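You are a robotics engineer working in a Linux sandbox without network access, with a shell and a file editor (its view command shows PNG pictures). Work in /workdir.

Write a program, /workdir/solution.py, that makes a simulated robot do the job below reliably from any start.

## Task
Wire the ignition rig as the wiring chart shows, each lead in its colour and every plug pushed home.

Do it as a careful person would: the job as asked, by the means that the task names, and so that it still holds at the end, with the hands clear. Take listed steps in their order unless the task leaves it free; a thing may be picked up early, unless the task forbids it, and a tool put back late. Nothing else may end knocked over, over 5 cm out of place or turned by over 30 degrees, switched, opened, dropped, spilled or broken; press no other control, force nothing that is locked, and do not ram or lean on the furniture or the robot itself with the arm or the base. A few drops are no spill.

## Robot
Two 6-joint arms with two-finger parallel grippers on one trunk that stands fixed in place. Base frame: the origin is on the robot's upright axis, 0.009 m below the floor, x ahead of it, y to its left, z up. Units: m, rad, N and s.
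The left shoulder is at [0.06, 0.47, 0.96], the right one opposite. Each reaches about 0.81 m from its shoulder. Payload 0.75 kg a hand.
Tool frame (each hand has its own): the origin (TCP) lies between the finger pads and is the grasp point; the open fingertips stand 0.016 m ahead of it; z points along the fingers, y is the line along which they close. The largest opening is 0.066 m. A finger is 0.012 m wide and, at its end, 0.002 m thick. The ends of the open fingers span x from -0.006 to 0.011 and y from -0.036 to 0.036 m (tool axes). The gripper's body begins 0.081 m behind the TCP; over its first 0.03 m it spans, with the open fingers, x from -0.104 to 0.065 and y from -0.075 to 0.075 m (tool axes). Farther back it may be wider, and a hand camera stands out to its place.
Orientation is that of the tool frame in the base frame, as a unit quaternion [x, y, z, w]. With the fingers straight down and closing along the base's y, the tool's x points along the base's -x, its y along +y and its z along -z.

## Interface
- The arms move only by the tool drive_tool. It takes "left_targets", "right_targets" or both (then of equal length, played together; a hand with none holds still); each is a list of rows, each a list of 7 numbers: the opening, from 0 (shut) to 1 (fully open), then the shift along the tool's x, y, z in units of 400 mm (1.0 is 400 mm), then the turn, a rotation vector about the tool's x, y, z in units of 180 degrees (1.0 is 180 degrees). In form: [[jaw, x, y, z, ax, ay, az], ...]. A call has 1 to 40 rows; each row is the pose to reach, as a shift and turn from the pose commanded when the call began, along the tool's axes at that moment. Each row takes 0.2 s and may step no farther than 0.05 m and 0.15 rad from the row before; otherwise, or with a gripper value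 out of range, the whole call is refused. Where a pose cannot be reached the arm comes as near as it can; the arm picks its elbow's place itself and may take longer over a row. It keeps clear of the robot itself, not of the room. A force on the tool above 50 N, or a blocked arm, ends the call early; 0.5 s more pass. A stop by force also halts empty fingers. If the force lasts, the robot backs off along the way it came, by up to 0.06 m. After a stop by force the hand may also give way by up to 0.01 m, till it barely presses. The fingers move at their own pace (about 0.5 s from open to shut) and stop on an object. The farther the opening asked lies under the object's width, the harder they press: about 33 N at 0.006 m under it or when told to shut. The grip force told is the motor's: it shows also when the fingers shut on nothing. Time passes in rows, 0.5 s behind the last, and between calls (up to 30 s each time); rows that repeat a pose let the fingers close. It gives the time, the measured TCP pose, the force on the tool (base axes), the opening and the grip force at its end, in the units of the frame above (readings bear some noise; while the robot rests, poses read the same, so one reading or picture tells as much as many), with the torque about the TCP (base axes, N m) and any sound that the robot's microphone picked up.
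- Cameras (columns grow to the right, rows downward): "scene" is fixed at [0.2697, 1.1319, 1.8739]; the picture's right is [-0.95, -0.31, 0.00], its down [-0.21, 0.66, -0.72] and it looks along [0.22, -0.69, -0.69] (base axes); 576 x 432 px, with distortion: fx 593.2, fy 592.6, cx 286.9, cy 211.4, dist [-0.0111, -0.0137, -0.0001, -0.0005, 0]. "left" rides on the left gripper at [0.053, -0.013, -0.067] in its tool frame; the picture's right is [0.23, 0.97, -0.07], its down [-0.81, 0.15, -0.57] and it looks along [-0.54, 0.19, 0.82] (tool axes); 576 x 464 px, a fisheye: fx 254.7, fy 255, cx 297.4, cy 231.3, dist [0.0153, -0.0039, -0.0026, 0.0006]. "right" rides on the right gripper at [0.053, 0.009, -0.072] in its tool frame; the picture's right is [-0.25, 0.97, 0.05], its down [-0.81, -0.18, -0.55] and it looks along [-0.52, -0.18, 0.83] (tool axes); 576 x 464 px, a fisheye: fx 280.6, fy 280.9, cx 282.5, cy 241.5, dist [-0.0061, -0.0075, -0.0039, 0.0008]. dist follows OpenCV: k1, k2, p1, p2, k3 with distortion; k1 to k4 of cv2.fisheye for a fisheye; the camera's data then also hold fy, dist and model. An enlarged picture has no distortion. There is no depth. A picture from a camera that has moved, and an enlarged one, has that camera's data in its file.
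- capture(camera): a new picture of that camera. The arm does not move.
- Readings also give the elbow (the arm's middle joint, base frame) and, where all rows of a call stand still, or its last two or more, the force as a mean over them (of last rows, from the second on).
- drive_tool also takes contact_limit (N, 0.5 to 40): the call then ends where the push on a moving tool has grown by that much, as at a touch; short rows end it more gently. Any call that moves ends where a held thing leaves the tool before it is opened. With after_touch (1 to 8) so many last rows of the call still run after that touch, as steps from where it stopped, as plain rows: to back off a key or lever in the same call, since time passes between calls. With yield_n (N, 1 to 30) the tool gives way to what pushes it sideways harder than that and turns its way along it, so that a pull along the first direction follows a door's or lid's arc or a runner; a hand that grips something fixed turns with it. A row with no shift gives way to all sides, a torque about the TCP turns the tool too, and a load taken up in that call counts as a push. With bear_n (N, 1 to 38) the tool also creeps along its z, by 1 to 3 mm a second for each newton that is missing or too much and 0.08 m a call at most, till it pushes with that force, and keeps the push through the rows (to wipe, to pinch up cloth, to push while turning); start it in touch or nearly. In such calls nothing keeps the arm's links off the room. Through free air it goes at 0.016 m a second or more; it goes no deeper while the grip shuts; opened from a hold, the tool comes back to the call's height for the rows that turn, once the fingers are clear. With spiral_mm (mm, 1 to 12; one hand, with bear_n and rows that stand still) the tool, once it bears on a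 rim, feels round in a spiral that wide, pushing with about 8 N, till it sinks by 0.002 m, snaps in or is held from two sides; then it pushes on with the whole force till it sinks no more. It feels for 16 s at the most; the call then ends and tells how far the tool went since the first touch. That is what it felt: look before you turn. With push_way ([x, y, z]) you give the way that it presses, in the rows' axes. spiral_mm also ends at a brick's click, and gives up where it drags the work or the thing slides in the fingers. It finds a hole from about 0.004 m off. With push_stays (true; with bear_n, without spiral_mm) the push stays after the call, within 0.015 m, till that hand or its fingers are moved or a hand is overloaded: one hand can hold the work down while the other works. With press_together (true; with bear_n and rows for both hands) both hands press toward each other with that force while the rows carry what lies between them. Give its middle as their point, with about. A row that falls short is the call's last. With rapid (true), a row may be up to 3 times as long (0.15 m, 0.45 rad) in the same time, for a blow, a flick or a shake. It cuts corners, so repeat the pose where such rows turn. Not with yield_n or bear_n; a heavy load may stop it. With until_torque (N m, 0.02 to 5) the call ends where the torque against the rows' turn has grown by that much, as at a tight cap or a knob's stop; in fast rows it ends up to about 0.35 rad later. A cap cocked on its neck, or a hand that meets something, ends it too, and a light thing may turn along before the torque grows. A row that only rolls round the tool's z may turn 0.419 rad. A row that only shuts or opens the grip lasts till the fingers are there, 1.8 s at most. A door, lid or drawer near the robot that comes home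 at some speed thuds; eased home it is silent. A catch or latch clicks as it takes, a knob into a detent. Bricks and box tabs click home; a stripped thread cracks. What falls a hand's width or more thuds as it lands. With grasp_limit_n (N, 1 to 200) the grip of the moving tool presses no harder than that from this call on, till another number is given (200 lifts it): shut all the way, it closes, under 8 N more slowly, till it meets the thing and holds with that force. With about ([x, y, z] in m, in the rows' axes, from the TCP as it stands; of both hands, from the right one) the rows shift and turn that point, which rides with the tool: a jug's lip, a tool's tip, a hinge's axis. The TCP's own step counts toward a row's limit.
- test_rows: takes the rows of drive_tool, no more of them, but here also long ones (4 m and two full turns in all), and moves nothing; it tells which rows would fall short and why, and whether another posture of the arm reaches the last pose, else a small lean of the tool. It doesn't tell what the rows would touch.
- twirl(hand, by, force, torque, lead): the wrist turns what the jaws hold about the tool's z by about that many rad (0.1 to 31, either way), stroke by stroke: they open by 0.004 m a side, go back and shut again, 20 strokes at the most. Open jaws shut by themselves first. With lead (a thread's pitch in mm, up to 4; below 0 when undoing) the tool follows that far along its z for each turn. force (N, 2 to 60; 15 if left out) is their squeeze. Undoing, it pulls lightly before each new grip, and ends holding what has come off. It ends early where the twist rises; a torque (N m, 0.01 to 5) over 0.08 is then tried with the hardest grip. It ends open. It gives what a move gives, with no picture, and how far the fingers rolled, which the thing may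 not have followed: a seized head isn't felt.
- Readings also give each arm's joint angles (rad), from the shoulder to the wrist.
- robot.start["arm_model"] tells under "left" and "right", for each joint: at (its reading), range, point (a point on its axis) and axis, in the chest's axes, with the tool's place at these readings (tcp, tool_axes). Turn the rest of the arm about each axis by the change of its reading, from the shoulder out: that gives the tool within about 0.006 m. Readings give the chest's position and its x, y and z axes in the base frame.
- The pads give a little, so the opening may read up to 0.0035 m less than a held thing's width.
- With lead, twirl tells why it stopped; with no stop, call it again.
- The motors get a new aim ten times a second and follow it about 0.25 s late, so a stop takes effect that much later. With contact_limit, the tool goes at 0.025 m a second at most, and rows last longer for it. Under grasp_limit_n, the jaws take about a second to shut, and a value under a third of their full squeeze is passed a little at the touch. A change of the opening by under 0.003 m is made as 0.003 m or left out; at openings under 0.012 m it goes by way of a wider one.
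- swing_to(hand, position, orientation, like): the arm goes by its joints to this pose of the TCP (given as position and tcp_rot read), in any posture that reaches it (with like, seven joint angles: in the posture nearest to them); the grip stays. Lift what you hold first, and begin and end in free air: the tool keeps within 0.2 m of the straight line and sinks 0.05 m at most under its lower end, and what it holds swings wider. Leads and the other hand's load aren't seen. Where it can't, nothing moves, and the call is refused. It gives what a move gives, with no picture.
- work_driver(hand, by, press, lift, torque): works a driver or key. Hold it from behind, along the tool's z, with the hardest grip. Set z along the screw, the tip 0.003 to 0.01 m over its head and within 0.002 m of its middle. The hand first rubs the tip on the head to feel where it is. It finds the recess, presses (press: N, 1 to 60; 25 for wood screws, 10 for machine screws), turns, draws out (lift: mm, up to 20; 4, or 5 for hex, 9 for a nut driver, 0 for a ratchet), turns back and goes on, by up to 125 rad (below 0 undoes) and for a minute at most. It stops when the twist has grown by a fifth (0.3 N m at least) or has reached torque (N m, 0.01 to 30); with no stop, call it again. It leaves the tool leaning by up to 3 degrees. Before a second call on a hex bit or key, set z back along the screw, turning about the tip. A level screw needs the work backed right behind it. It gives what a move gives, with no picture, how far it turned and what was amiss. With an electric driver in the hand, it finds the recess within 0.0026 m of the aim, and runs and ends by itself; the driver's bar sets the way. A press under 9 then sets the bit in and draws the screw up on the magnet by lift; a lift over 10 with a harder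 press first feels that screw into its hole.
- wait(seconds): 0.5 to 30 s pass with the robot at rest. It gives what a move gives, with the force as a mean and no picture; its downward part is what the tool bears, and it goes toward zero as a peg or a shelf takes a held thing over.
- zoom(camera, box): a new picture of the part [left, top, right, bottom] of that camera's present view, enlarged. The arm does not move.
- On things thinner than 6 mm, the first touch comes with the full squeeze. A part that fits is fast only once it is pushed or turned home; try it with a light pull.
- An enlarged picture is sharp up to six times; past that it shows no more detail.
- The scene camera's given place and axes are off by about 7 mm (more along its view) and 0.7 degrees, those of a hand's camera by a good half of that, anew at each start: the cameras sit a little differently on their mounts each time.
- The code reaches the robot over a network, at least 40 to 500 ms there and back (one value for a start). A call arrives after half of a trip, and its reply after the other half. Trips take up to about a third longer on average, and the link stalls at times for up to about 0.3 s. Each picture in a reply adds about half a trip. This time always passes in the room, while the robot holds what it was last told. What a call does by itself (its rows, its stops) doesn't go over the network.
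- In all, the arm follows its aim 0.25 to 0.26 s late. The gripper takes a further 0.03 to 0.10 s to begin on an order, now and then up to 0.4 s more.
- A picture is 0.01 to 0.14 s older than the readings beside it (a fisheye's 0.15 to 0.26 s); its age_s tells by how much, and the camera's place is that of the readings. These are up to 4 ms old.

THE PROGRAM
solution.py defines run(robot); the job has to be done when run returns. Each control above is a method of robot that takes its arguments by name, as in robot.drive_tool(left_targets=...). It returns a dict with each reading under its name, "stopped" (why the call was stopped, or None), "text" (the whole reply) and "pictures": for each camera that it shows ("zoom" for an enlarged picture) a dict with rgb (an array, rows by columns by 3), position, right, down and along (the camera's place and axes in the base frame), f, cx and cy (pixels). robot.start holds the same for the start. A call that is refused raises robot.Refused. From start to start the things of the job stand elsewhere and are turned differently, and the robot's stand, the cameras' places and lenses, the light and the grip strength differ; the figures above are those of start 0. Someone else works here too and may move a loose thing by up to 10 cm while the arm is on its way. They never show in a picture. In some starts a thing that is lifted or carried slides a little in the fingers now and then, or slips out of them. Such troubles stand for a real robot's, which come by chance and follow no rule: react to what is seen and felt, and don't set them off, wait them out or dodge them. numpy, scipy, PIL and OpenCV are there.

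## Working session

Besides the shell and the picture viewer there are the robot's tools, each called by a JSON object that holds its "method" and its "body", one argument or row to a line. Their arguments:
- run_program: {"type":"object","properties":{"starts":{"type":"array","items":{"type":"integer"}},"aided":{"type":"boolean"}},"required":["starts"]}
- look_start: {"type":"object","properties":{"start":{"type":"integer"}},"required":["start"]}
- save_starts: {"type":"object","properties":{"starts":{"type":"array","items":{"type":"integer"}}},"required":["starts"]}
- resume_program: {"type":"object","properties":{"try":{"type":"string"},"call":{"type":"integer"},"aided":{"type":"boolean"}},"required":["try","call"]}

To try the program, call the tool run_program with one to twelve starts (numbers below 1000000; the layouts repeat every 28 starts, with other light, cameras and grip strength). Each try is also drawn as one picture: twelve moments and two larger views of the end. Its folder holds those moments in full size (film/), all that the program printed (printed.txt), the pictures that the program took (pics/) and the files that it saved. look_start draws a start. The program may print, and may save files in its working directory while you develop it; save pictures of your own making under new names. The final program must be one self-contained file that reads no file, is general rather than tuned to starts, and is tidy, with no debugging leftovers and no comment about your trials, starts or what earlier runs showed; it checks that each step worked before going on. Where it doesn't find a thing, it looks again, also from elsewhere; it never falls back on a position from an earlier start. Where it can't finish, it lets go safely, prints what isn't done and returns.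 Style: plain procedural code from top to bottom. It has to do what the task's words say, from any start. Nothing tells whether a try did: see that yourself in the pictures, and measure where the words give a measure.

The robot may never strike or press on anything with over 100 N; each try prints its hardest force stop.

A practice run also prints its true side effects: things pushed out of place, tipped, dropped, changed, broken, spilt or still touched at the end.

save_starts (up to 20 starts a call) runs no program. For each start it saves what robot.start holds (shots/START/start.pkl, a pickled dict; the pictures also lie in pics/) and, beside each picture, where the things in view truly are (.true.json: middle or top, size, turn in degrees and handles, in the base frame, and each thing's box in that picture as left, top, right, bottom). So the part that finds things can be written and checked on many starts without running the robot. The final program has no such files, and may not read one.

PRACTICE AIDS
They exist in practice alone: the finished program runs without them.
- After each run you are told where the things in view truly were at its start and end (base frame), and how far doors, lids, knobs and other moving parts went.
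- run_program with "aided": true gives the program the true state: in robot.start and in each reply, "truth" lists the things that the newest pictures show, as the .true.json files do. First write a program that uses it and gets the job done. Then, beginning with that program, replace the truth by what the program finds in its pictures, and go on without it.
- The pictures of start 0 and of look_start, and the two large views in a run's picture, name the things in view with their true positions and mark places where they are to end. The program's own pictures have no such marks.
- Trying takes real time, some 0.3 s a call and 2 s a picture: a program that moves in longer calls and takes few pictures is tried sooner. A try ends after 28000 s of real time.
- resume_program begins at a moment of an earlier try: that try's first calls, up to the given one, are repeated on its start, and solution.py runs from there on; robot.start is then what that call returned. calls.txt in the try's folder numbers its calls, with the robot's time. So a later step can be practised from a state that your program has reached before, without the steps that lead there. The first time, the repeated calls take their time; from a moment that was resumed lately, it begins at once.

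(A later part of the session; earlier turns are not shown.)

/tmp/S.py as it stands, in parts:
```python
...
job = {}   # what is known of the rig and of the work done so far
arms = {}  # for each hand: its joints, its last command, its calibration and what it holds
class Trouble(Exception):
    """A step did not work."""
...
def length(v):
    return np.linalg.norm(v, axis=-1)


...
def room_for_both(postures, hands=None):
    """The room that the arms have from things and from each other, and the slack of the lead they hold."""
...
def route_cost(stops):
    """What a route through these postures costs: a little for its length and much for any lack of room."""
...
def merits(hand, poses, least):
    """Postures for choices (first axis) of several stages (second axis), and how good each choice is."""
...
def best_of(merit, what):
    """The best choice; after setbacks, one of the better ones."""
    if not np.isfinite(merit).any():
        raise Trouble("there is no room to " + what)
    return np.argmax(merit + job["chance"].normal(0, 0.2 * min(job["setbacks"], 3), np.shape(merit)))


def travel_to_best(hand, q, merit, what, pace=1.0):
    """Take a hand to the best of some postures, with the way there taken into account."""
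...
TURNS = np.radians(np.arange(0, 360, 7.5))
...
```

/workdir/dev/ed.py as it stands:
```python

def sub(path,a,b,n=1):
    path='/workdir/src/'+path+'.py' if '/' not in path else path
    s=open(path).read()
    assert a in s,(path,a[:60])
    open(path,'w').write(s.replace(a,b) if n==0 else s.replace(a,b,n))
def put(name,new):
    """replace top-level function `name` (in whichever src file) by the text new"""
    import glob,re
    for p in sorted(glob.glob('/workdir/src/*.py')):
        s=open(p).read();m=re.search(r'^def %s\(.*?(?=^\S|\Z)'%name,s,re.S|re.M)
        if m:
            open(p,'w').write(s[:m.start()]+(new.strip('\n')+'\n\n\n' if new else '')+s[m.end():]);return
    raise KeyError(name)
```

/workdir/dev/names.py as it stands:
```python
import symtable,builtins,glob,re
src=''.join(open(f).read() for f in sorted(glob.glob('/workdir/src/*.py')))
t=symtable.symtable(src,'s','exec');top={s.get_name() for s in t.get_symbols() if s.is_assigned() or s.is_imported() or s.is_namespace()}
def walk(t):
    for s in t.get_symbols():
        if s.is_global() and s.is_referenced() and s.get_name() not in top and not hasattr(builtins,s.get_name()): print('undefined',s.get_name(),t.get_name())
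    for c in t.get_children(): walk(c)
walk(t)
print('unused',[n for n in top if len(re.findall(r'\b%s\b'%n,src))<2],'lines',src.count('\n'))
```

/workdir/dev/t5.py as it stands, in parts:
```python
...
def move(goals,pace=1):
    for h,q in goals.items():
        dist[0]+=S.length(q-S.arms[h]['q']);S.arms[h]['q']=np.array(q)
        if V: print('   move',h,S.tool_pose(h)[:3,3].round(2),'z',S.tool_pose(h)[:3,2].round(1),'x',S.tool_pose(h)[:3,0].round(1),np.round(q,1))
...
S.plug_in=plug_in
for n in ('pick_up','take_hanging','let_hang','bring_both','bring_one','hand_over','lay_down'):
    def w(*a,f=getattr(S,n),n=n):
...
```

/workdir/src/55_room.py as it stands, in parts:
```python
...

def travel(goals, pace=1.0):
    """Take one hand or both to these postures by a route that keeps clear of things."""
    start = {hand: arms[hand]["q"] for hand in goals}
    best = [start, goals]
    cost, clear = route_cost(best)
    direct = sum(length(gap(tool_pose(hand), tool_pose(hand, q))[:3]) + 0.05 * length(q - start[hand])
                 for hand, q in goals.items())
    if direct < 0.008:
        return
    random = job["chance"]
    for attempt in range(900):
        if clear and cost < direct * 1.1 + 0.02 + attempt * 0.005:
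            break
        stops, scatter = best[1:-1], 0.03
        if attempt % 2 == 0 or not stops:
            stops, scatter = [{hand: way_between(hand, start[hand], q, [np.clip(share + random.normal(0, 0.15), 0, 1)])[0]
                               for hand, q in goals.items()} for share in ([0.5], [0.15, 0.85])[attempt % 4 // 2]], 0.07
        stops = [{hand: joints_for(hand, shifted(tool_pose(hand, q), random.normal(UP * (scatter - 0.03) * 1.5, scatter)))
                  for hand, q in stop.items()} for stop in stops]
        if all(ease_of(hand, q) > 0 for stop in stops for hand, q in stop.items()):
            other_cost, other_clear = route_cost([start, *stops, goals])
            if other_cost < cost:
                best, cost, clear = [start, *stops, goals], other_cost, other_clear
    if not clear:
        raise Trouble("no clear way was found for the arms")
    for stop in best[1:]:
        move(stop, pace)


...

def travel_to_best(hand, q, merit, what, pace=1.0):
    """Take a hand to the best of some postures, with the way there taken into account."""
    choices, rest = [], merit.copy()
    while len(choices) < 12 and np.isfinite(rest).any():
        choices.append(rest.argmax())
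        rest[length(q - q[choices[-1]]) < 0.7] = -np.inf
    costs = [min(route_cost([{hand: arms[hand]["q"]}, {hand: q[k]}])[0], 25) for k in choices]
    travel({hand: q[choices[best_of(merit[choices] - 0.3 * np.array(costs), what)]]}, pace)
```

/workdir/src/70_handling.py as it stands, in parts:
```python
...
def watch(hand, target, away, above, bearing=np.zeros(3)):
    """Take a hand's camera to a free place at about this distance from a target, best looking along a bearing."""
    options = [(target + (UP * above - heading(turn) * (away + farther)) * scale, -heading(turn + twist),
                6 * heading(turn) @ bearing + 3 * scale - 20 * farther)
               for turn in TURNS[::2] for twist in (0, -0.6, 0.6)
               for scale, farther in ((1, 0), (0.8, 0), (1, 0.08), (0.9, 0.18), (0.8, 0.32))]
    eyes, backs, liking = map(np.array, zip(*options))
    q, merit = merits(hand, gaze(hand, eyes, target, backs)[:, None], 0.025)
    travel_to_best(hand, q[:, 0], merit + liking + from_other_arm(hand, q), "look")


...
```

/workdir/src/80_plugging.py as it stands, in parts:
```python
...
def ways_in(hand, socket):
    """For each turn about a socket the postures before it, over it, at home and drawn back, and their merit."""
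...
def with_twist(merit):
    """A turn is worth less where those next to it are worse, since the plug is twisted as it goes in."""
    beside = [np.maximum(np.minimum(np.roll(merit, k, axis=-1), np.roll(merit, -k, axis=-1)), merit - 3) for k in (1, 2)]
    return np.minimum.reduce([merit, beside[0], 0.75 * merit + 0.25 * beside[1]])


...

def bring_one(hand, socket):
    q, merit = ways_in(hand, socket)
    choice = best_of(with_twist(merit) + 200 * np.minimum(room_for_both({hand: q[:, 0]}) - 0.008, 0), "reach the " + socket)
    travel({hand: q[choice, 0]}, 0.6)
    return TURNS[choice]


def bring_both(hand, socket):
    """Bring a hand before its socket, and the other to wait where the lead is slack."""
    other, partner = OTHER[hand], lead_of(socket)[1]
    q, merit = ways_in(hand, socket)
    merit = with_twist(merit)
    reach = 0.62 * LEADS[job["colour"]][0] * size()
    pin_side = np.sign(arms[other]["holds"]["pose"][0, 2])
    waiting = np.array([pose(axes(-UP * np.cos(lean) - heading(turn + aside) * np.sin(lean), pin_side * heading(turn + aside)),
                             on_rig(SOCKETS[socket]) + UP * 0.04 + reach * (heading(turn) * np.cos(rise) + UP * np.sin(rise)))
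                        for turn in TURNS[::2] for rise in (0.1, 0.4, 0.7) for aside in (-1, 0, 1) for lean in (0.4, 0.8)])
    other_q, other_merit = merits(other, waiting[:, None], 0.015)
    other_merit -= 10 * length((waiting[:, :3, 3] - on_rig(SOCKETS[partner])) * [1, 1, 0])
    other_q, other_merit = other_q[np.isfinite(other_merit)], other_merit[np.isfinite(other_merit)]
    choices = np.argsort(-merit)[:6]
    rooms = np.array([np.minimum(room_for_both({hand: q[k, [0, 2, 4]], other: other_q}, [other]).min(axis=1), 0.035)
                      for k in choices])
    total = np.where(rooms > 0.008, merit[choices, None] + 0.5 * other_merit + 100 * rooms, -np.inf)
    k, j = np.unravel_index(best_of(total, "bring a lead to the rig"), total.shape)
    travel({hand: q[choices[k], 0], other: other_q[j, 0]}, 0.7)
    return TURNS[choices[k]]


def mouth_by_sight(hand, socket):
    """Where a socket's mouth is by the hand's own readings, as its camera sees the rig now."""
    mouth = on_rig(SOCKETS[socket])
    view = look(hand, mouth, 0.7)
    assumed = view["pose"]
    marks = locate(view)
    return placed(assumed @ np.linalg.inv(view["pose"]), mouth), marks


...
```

```bash
cd /workdir/dev && python3 - <<'E'
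from ed import *
sub('55_room','''def travel(goals, pace=1.0):
    """Take one hand or both to these postures by a route that keeps clear of things."""''','''def route_to(goals):
    """The stops of a route to these postures that keeps clear of things, or None."""''')
sub('55_room','''    if direct < 0.008:
        return
''','''    if direct < 0.008:
        return []
''')
sub('55_room','range(900)','range(600)')
sub('55_room','''    if not clear:
        raise Trouble("no clear way was found for the arms")
    for stop in best[1:]:
        move(stop, pace)
''','''    return best[1:] if clear else None


def follow(route, pace):
    if route is None:
        raise Trouble("no clear way was found for the arms")
    for stop in route:
        move(stop, pace)


def travel(goals, pace=1.0):
    """Take one hand or both to these postures."""
    follow(route_to(goals), pace)
''')
put('travel_to_best','''def travel_to_best(postures, merit, what, pace=1.0):
    """Take one hand or both to the best of some postures, with the way there taken into account; gives which."""
    joints, choices, rest = np.hstack(list(postures.values())), [], merit.copy()
    while len(choices) < 12 and np.isfinite(rest).any():
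        choices.append(rest.argmax())
        rest[length(joints - joints[choices[-1]]) < 0.7] = -np.inf
    start = {hand: arms[hand]["q"] for hand in postures}
    goals = [{hand: q[k] for hand, q in postures.items()} for k in choices]
    merit = merit[choices] - [0.3 * min(route_cost([start, goal])[0], 25) for goal in goals]
    for _ in range(4):
        k = best_of(merit, what)
        route, merit[k] = route_to(goals[k]), -np.inf
        if route is not None:
            break
    follow(route, pace)
    return choices[k]
''')
sub('70_handling','travel_to_best(hand, q[:, 0],','travel_to_best({hand: q[:, 0]},',0)
put('bring_one','''def good_turns(hand, socket):
    """The best few turns of a hand about its socket, with their postures and merits."""
    q, merit = ways_in(hand, socket)
    merit = with_twist(merit)
    good = [k for k in np.argsort(-merit)[:8] if merit[k] >= merit.max() - 0.6 * (1 + job["setbacks"])]
    return TURNS[good], q[good], merit[good]


def bring_one(hand, socket):
    """Bring a hand before its socket; gives its turn about that."""
    turns, q, merit = good_turns(hand, socket)
    merit += 200 * np.minimum(room_for_both({hand: q[:, 0]}) - 0.008, 0)
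    return turns[travel_to_best({hand: q[:, 0]}, merit, "reach the " + socket, 0.6)]
''')
sub('80_plugging','''    q, merit = ways_in(hand, socket)
    merit = with_twist(merit)
    reach = 0.62''','''    turns, q, merit = good_turns(hand, socket)
    reach = 0.62''')
s=open('/workdir/src/80_plugging.py').read();a=s.index('    choices = np.argsort(-merit)[:6]');b=s.index('def mouth_by_sight')
sub('80_plugging',s[a:b],'''    rooms = np.array([room_for_both({hand: stages[::2], other: other_q}, [other]).min(axis=1) for stages in q])
    total = np.where(rooms > 0.008, merit[:, None] + 0.5 * other_merit + 100 * np.minimum(rooms, 0.035), -np.inf)
    own, others = np.indices(total.shape).reshape(2, -1)
    choice = travel_to_best({hand: q[own, 0], other: other_q[others, 0]}, 3 * total.ravel(), "bring a lead to the rig", 0.7)
    return turns[own[choice]]


''')
E
export OMP_NUM_THREADS=1; time (python3 t5.py 8,13 >/tmp/a 2>&1 & python3 t5.py 26,26 > /tmp/b 2>&1; wait); cat /tmp/a /tmp/b | sed 's/pick_up/pk/g; s/hand_ove/ho/g; s/take_han/th/g; s/bring_bo/bb/g; s/bring_on/b1/g'; python3 names.py
```

```text
START 8

 red: pk L[long pin 8](4); ho R(4); th L(7); bb L(4); b1 R(1); 
 red: pk L[long 10](2); th R(7); bb R(4); b1 L(0); 
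 blue: pk L[short 8](4); th R(6); bb R(3); b1 L(2); 
 red: pk R[long 8](3); ho L(5); th R(9); bb R(8); ho R(6); b1 R(1); 
 red: pk R[long 8](3); ho L(5); th R(9); bb R(4); ho R(4); b1 R(2); 
 yellow: pk L[bullet 8](3); th R(8); bb R(7); b1 L(2); 
 green: pk R[bullet 7](3); th L(6); bb L(7); b1 R(4); 
START 13

 red: pk L[long 10](3); th R(7); bb R(3); b1 L(1); 
 red: pk L[long 7](4); th R(7); bb R(3); b1 L(0); 
 blue: pk L[short 7](3); th R(5); bb R(3); b1 L(2); 
 red: pk R[long 8](3); ho L(5); th R(9); bb R(4); ho R(5); b1 R(1); 
 red: pk R[long 8](2); ho L(6); th R(11); bb R(3); ho R(4); b1 R(1); 
 yellow: pk L[bullet 7](3); th R(11); bb R(2); b1 L(1); 
 green: pk R[bullet 6](3); ho L(3); ho R(1); th L(9); bb L(3); b1 R(2); 
START 26

 red: pk L[long pin 8](3); th R(5); bb R(3); ho R(3); b1 R(1); 
 blue: pk R[short 8](5); th L(7); bb R(5); b1 L(1); 
 red: pk L[short 7](4); lay_down L(3); pk L[short 8](4); lay_down L(3); pk L[long pin 8](3); th R(9); bb R(6); ho R(3); b1 R(2); 
 red: pk R[long 8](3); ho L(5); th R(12); bb R(4); ho R(5); b1 R(2); 
 red: pk R[long 11](2); ho L(6); th R(11); bb R(3); ho R(4); b1 R(2); 
 green: pk R[bullet 8](3); th L(5); bb L(7); b1 R(3); 
 yellow: pk L[bullet 8](2); th R(8); bb R(1); b1 L(2); 
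START 26

 red: pk L[long pin 8](4); th R(8); bb R(3); ho R(3); b1 R(1); 
 blue: pk R[short 8](5); th L(7); bb R(8); b1 L(1); 
 red: pk L[short 6](2); lay_down L(3); pk L[long pin 8](3); th R(6); bb R(4); ho R(5); b1 R(1); 
 red: pk R[long 8](3); ho L(6); th R(8); bb R(8); ho R(5); b1 R(2); 
 red: pk R[long 11](2); ho L(5); th R(9); bb R(4); ho R(4); b1 R(2); 
 green: pk R[bullet 8](3); th L(7); bb L(2); b1 R(3); 
 yellow: pk L[bullet 8](2); th R(7); bb R(1); b1 L(2); unused ['run'] lines 2101
real	2m53.443s
user	4m59.493s
sys	0m27.857s
```

```bash
cd /workdir && ls && ls dev src && wc -l src/* && cat dev/dbg.py
```

```text
__pycache__
dev
pics
runs
shots
solution.py
src
start0
v
dev:
ba.py
ba2.py
base0.py
build.sh
cal.py
cal2.py
cal3.py
charts.py
dbg.py
e1.py
e2.py
e3.py
e4.py
e5.py
e6.py
e7.py
e8.py
e9.py
ed.py
feas.py
model.pkl
mont.py
names.py
plan0.py
poses.pkl
rigs.pkl
rigs.py
seed.pkl
seed.py
seq.sh
show.sh
src_022
src_023
stiff.py
sum.sh
t.py
t1.py
t10.py
t11.py
t12.py
t13.py
t14.py
t15.py
t16.py
t17.py
t18.py
t19.py
t2.py
t20.py
t21.py
t22.py
t23.py
t24.py
t25.py
t26.py
t27.py
t3.py
t4.py
t5.py
t6.py
t7.py
t8.py
t9.py
util.py
views.py
vis0.py

src:
10_head.py
20_arm.py
30_pictures.py
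40_rig.py
50_plugs.py
55_room.py
60_setup.py
70_handling.py
80_plugging.py
85_plan.py
90_main.py
   107 src/10_head.py
   208 src/20_arm.py
   103 src/30_pictures.py
   202 src/40_rig.py
   273 src/50_plugs.py
   274 src/55_room.py
    83 src/60_setup.py
   390 src/70_handling.py
   209 src/80_plugging.py
    60 src/85_plan.py
   192 src/90_main.py
  2101 total

# ---- practice-only logging
import pickle as _pk, time as _tm, traceback as _tb
np.set_printoptions(precision=4,suppress=True,linewidth=200)
_T0=_tm.time();_N=[0,0.0,None]
def log(*a):
    with open('log.txt','a') as f: print('[%d %.0fs r%.0f]'%(_N[0],_N[1],_tm.time()-_T0),*a,file=f)
def _rec(kind,**k):
    with open('log.pkl','ab') as f: _pk.dump(dict(kind=kind,n=_N[0],t=_N[1],**k),f)
class _Proxy:
    def __init__(s,r): s._r=r;s.start=r.start;s.Refused=r.Refused
    def __getattr__(s,name):
        def f(**k):
            r=getattr(s._r,name)(**k);_N[0]+=1;_N[1]=r.get('time_s',_N[1]);_N[2]=r.get('truth',_N[2])
            if 'time_s' in r:
                _rec('call',name=name,reply={a:b for a,b in r.items() if a not in('pictures','text')})
                extra=[l for l in r['text'].split('\n') if not l.startswith(('time_s','left_','right_','chest','stops so','left j','right j'))]
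                if extra: log('TEXT',extra)
            return r
        return f
def _state():
    import copy
    return copy.deepcopy(({k:v for k,v in job.items() if k not in('robot','sightings')},{h:{k:(v if k!='lens' else {a:(b if a!='rgb' else np.zeros(b.shape[:2]+(0,))) for a,b in v.items()}) for k,v in arms[h].items()} for h in arms}))
_look=look
def look(hand,target,spread):
    import sys
    v=_look(hand,target,spread);fr=sys._getframe(1);who=[]
    while fr and fr.f_code.co_name!='run':
        if not fr.f_code.co_name.startswith('_'): who.append(fr.f_code.co_name)
        fr=fr.f_back
    v['n']=_N[0]
    _rec('view',who=who,target=target,spread=spread,state=_state(),truth=_N[2],view={k:(x if k!='rgb' else cv2.imencode('.png',x)[1]) for k,x in v.items() if k in('rgb','f','centre','pose','hand','q','n','opening')})
    return v
_send=send
def send(commands,**o):
    r=_send(commands,**o);_rec('send',arms={h:{k:np.copy(arms[h][k]) for k in('q','command','going','trim','force','opening')} for h in commands});return r
_run=run
def run(robot):
    try: _run(_Proxy(robot))
    except Exception: log("\n".join(l for l in _tb.format_exc().split("\n") if not l.startswith("    ") and ", in _w" not in l))
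    finally: log('END real %.0f cpu %.0f'%(_tm.time()-_T0,_tm.process_time()));_rec('end',state=_state(),truth=_N[2])
def mark(name): _rec('mark',name=name,state=_state(),truth=_N[2]);log('MARK',name)
def resume_from(robot,run,name):
    with open('/workdir/runs/%s/log.pkl'%run,'rb') as f:
        while True:
            r=_pk.load(f)
            if r['kind']=='mark' and (r['name']==name or r['n']==name): break
    j,a=r['state'];job.clear();job.update(j,robot=robot,sightings=[]);arms.clear();arms.update(a);_N[0]=r['n'];_N[1]=r['t']
def _trace(name,after=None,before=None):
    f=globals().get(name)
    if f is None: return
    def _w(*a,**k):
        if before: before(*a,**k)
        r=f(*a,**k)
        if after: after(r,*a,**k)
        return r
    globals()[name]=_w
def note(t): job['setbacks']+=1;log('TROUBLE',t,[f.name for f in _tb.extract_tb(t.__traceback__) if f.name[0]!='_'][1:])
def _mm(v): return ' '.join('%.1f'%x for x in np.ravel(v)*1000)
def _f(v): return ' '.join('%.1f'%x for x in np.ravel(v))
for _n in('find_plug','pick_up','hold_up','take_hanging','let_hang','bring_both','plug_in','push_home','hand_over','wire','lay_down','take_seated','draw_out','inspect','recover'):
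    _trace(_n,before=lambda *a,_n=_n,**k:mark(_n+' '+' '.join(x for x in a if isinstance(x,str))))
def _held(r,h,*a):
    H=arms[h]['holds']['pose'];log(' hold',h,_FIT.pop() if _FIT else '',_mm(H[:3,3]),'phi %.1f'%np.degrees(np.arctan2(H[0,2],H[2,2])),arms[h]['holds']['kind'],'open',_mm(arms[h]['opening']),'bite',_mm(bite_of(H)),'proud/shallow',_mm(hold_of(h)))
_FIT=[]
_trace('best_fit',lambda r,*a:_FIT.__setitem__(slice(None),['%.2f'%r[1]]))
_trace('check_hold',_held,lambda h,*a:_FIT.clear())
_trace('in_other_hand',lambda r,h,p,reach:log('  other',_FIT,_mm(gap(held_pose(OTHER[h]),r['pose']))))
_trace('steer',lambda r,h,s,t,m,z,*a,**k:log('  steer',_mm(z),'->',_mm(r),'F',_f(arms[h]['force'])))
_trace('bear',lambda r,h,s,t,m,z,*a,**k:log('  bear',z,'->',_mm(r),'F',_f(arms[h]['force']),'tilt',_f(np.degrees(held_pose(h)[:2,2]))))
_trace('mouth_by_sight',lambda r,h,s:log('  mouth',_mm(r[0]-on_rig(SOCKETS[s])),len(r[1]),s in r[1]))
_trace('see_hanging',lambda r,h:log('  hangs off',job['colour'],_mm(job['hangs off']),'tail',lead_ends({})[0]))
_trace('plan_wiring',lambda r:log('PLAN',' | '.join('%s %s:%s %.0f, %s:%s %.0f'%(c,a['hand'][0],a['socket'],np.degrees(a['angle']),b['hand'][0],b['socket'],np.degrees(b['angle'])) for c,a,b in r)))
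_trace('at_rest',lambda r,*a:log('  rest',r['pose'][:3,3],r['pose'][:3,2].round(2)))
_trace('plugs_on_bench',lambda r,*a:log('  seen',[(p['colour'],p['kind'],round(float(p['fit']),2)) for p in r]))

_trace('state_of',lambda r,h,c,s:log('  stands',h,s,r,_FIT))
_trace('inspect',lambda r:log('INSPECTED',len(job['plugged']),job['loose']))
_trace('follow_rig',lambda r,h:log('  rig',job['rig']))
```

```bash
cd /workdir && cat dev/build.sh dev/sum.sh dev/seq.sh dev/ed.py && cat src/10_head*
```

```text
#!/bin/bash
cd /workdir
if [ -z "$1" ]; then cat src/*.py > solution.py; else cat src/*.py "$@" > solution.py; fi
python3 -m py_compile solution.py
#!/bin/bash
# summary of a batch: sum.sh NNN
for d in /workdir/runs/$1_start*; do f=$d/log.txt
echo "== ${d##*start}: snaps $(grep -c snap $f) $(grep -E 'INSPECTED' $f | sed -E 's/.*INSPECTED//' | tr '\n' ' ') $(grep END $f | sed -E 's/ r[0-9]+\] END/]/')"
grep -E "TROUBLE|Error|lay_down|take_seated|draw_out|TEXT" $f | grep -v "\['heard: snap'\]" | sed -E "s/ r[0-9]+\]/]/; s/'next_step', //; s/'//g; s/TROUBLE //" | cut -c1-${W:-150} | head -${N:-12}
done
#!/bin/bash
# seq.sh RUN from to : very compact step log
grep -Ev "steer|  rest |push_home|PLAN|bear|mouth|hold_up|  rig |find_plug $|recover $|  other|stands${4:+|$4}" /workdir/runs/$1/log.txt | awk -F'[][ ]' -v a=$2 -v b=$3 '$2>=a && $2<=b' | sed -E "s/ [0-9]+s r[0-9]+\]/]/; s/proud.shallow/ps/; s/ tail \(array.*//; s/ [-0-9.]+ [-0-9.]+ [-0-9.]+ phi/ phi/; s/MARK //; s/'//g; s/next_step, //; s/left/L/g; s/right/R/g; s/  +/ /g" | cut -c1-${W:-120} | uniq -f1

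def sub(path,a,b,n=1):
    path='/workdir/src/'+path+'.py' if '/' not in path else path
    s=open(path).read()
    assert a in s,(path,a[:60])
    open(path,'w').write(s.replace(a,b) if n==0 else s.replace(a,b,n))
def put(name,new):
    """replace top-level function `name` (in whichever src file) by the text new"""
    import glob,re
    for p in sorted(glob.glob('/workdir/src/*.py')):
        s=open(p).read();m=re.search(r'^def %s\(.*?(?=^\S|\Z)'%name,s,re.S|re.M)
        if m:
            open(p,'w').write(s[:m.start()]+(new.strip('\n')+'\n\n\n' if new else '')+s[m.end():]);return
    raise KeyError(name)
"""Wire the ignition rig as its chart shows.

The rig is found with the hand cameras and serves as the target on which both arms are calibrated.
Each lead is lifted by one plug, the other hand takes the plug that hangs down, and both plugs are
then steered into their sockets by sight and pushed home.
"""
import cv2
import numpy as np
from scipy.spatial.transform import Rotation

HANDS = ("left", "right")
OTHER = {"left": "right", "right": "left"}
SIDE = {"left": 1.0, "right": -1.0}
UP = np.array([0.0, 0.0, 1.0])

job = {}   # what is known of the rig and of the work done so far
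arms = {}  # for each hand: its joints, its last command, its calibration and what it holds


class Trouble(Exception):
    """A step did not work."""


# ---------------------------------------------------------------- geometry

def unit(v):
    v = np.asarray(v, float)
    return v / np.maximum(np.linalg.norm(v, axis=-1, keepdims=True), 1e-12)


def length(v):
    return np.linalg.norm(v, axis=-1)


def angle_between(a, b):
    return np.arccos(np.clip(np.sum(unit(a) * unit(b), axis=-1), -1, 1))


def about(axis, angle):
    """Rotation matrices about x, y or z (0, 1 or 2)."""
    angle = np.asarray(angle, float)
    i, j = (axis + 1) % 3, (axis + 2) % 3
    R = np.zeros(angle.shape + (3, 3))
    R[..., axis, axis] = 1
    R[..., i, i] = R[..., j, j] = np.cos(angle)
    R[..., j, i] = np.sin(angle)
    R[..., i, j] = -np.sin(angle)
    return R


def rotation(vector):
    return Rotation.from_rotvec(vector).as_matrix()


def turn_of(R):
    return Rotation.from_matrix(R).as_rotvec()


def axes(z, x):
    """Rotation matrices with this z axis and the x axis as near to x as it can be."""
    z = unit(z)
    y = unit(np.cross(z, x))
    return np.stack(np.broadcast_arrays(np.cross(y, z), y, z), axis=-1)


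def pose(R, p):
    T = np.zeros(np.broadcast_shapes(np.shape(R)[:-2], np.shape(p)[:-1]) + (4, 4))
    T[..., :3, :3] = R
    T[..., :3, 3] = p
    T[..., 3, 3] = 1
    return T


def shifted(T, by):
    return pose(T[..., :3, :3], T[..., :3, 3] + by)


def nudged(T, d):
    """The pose T moved by the shift d[:3] and the turn d[3:] in its own axes."""
    return T @ pose(rotation(d[..., 3:]), d[..., :3])


def gap(A, B):
    """The nudge that takes pose A to pose B."""
    D = np.linalg.inv(A) @ B
    turn = turn_of(D[..., :3, :3].reshape(-1, 3, 3)).reshape(D.shape[:-2] + (3,))
    return np.concatenate([D[..., :3, 3], turn], axis=-1)


def placed(T, points):
    """Points given in the frame or frames T."""
    points = np.asarray(points, float)
    if points.ndim == 1:
        return T[..., :3, :3] @ points + T[..., :3, 3]
    return points @ np.swapaxes(T[..., :3, :3], -1, -2) + T[..., None, :3, 3]


def heading(angle):
    return about(2, angle)[..., 0]


def slopes(function, x, step):
    """A function's value and its derivatives by each part of x."""
    value = function(x)
    return value, np.stack([(function(x + d) - value) / step for d in np.eye(len(x)) * step], axis=-1)
```

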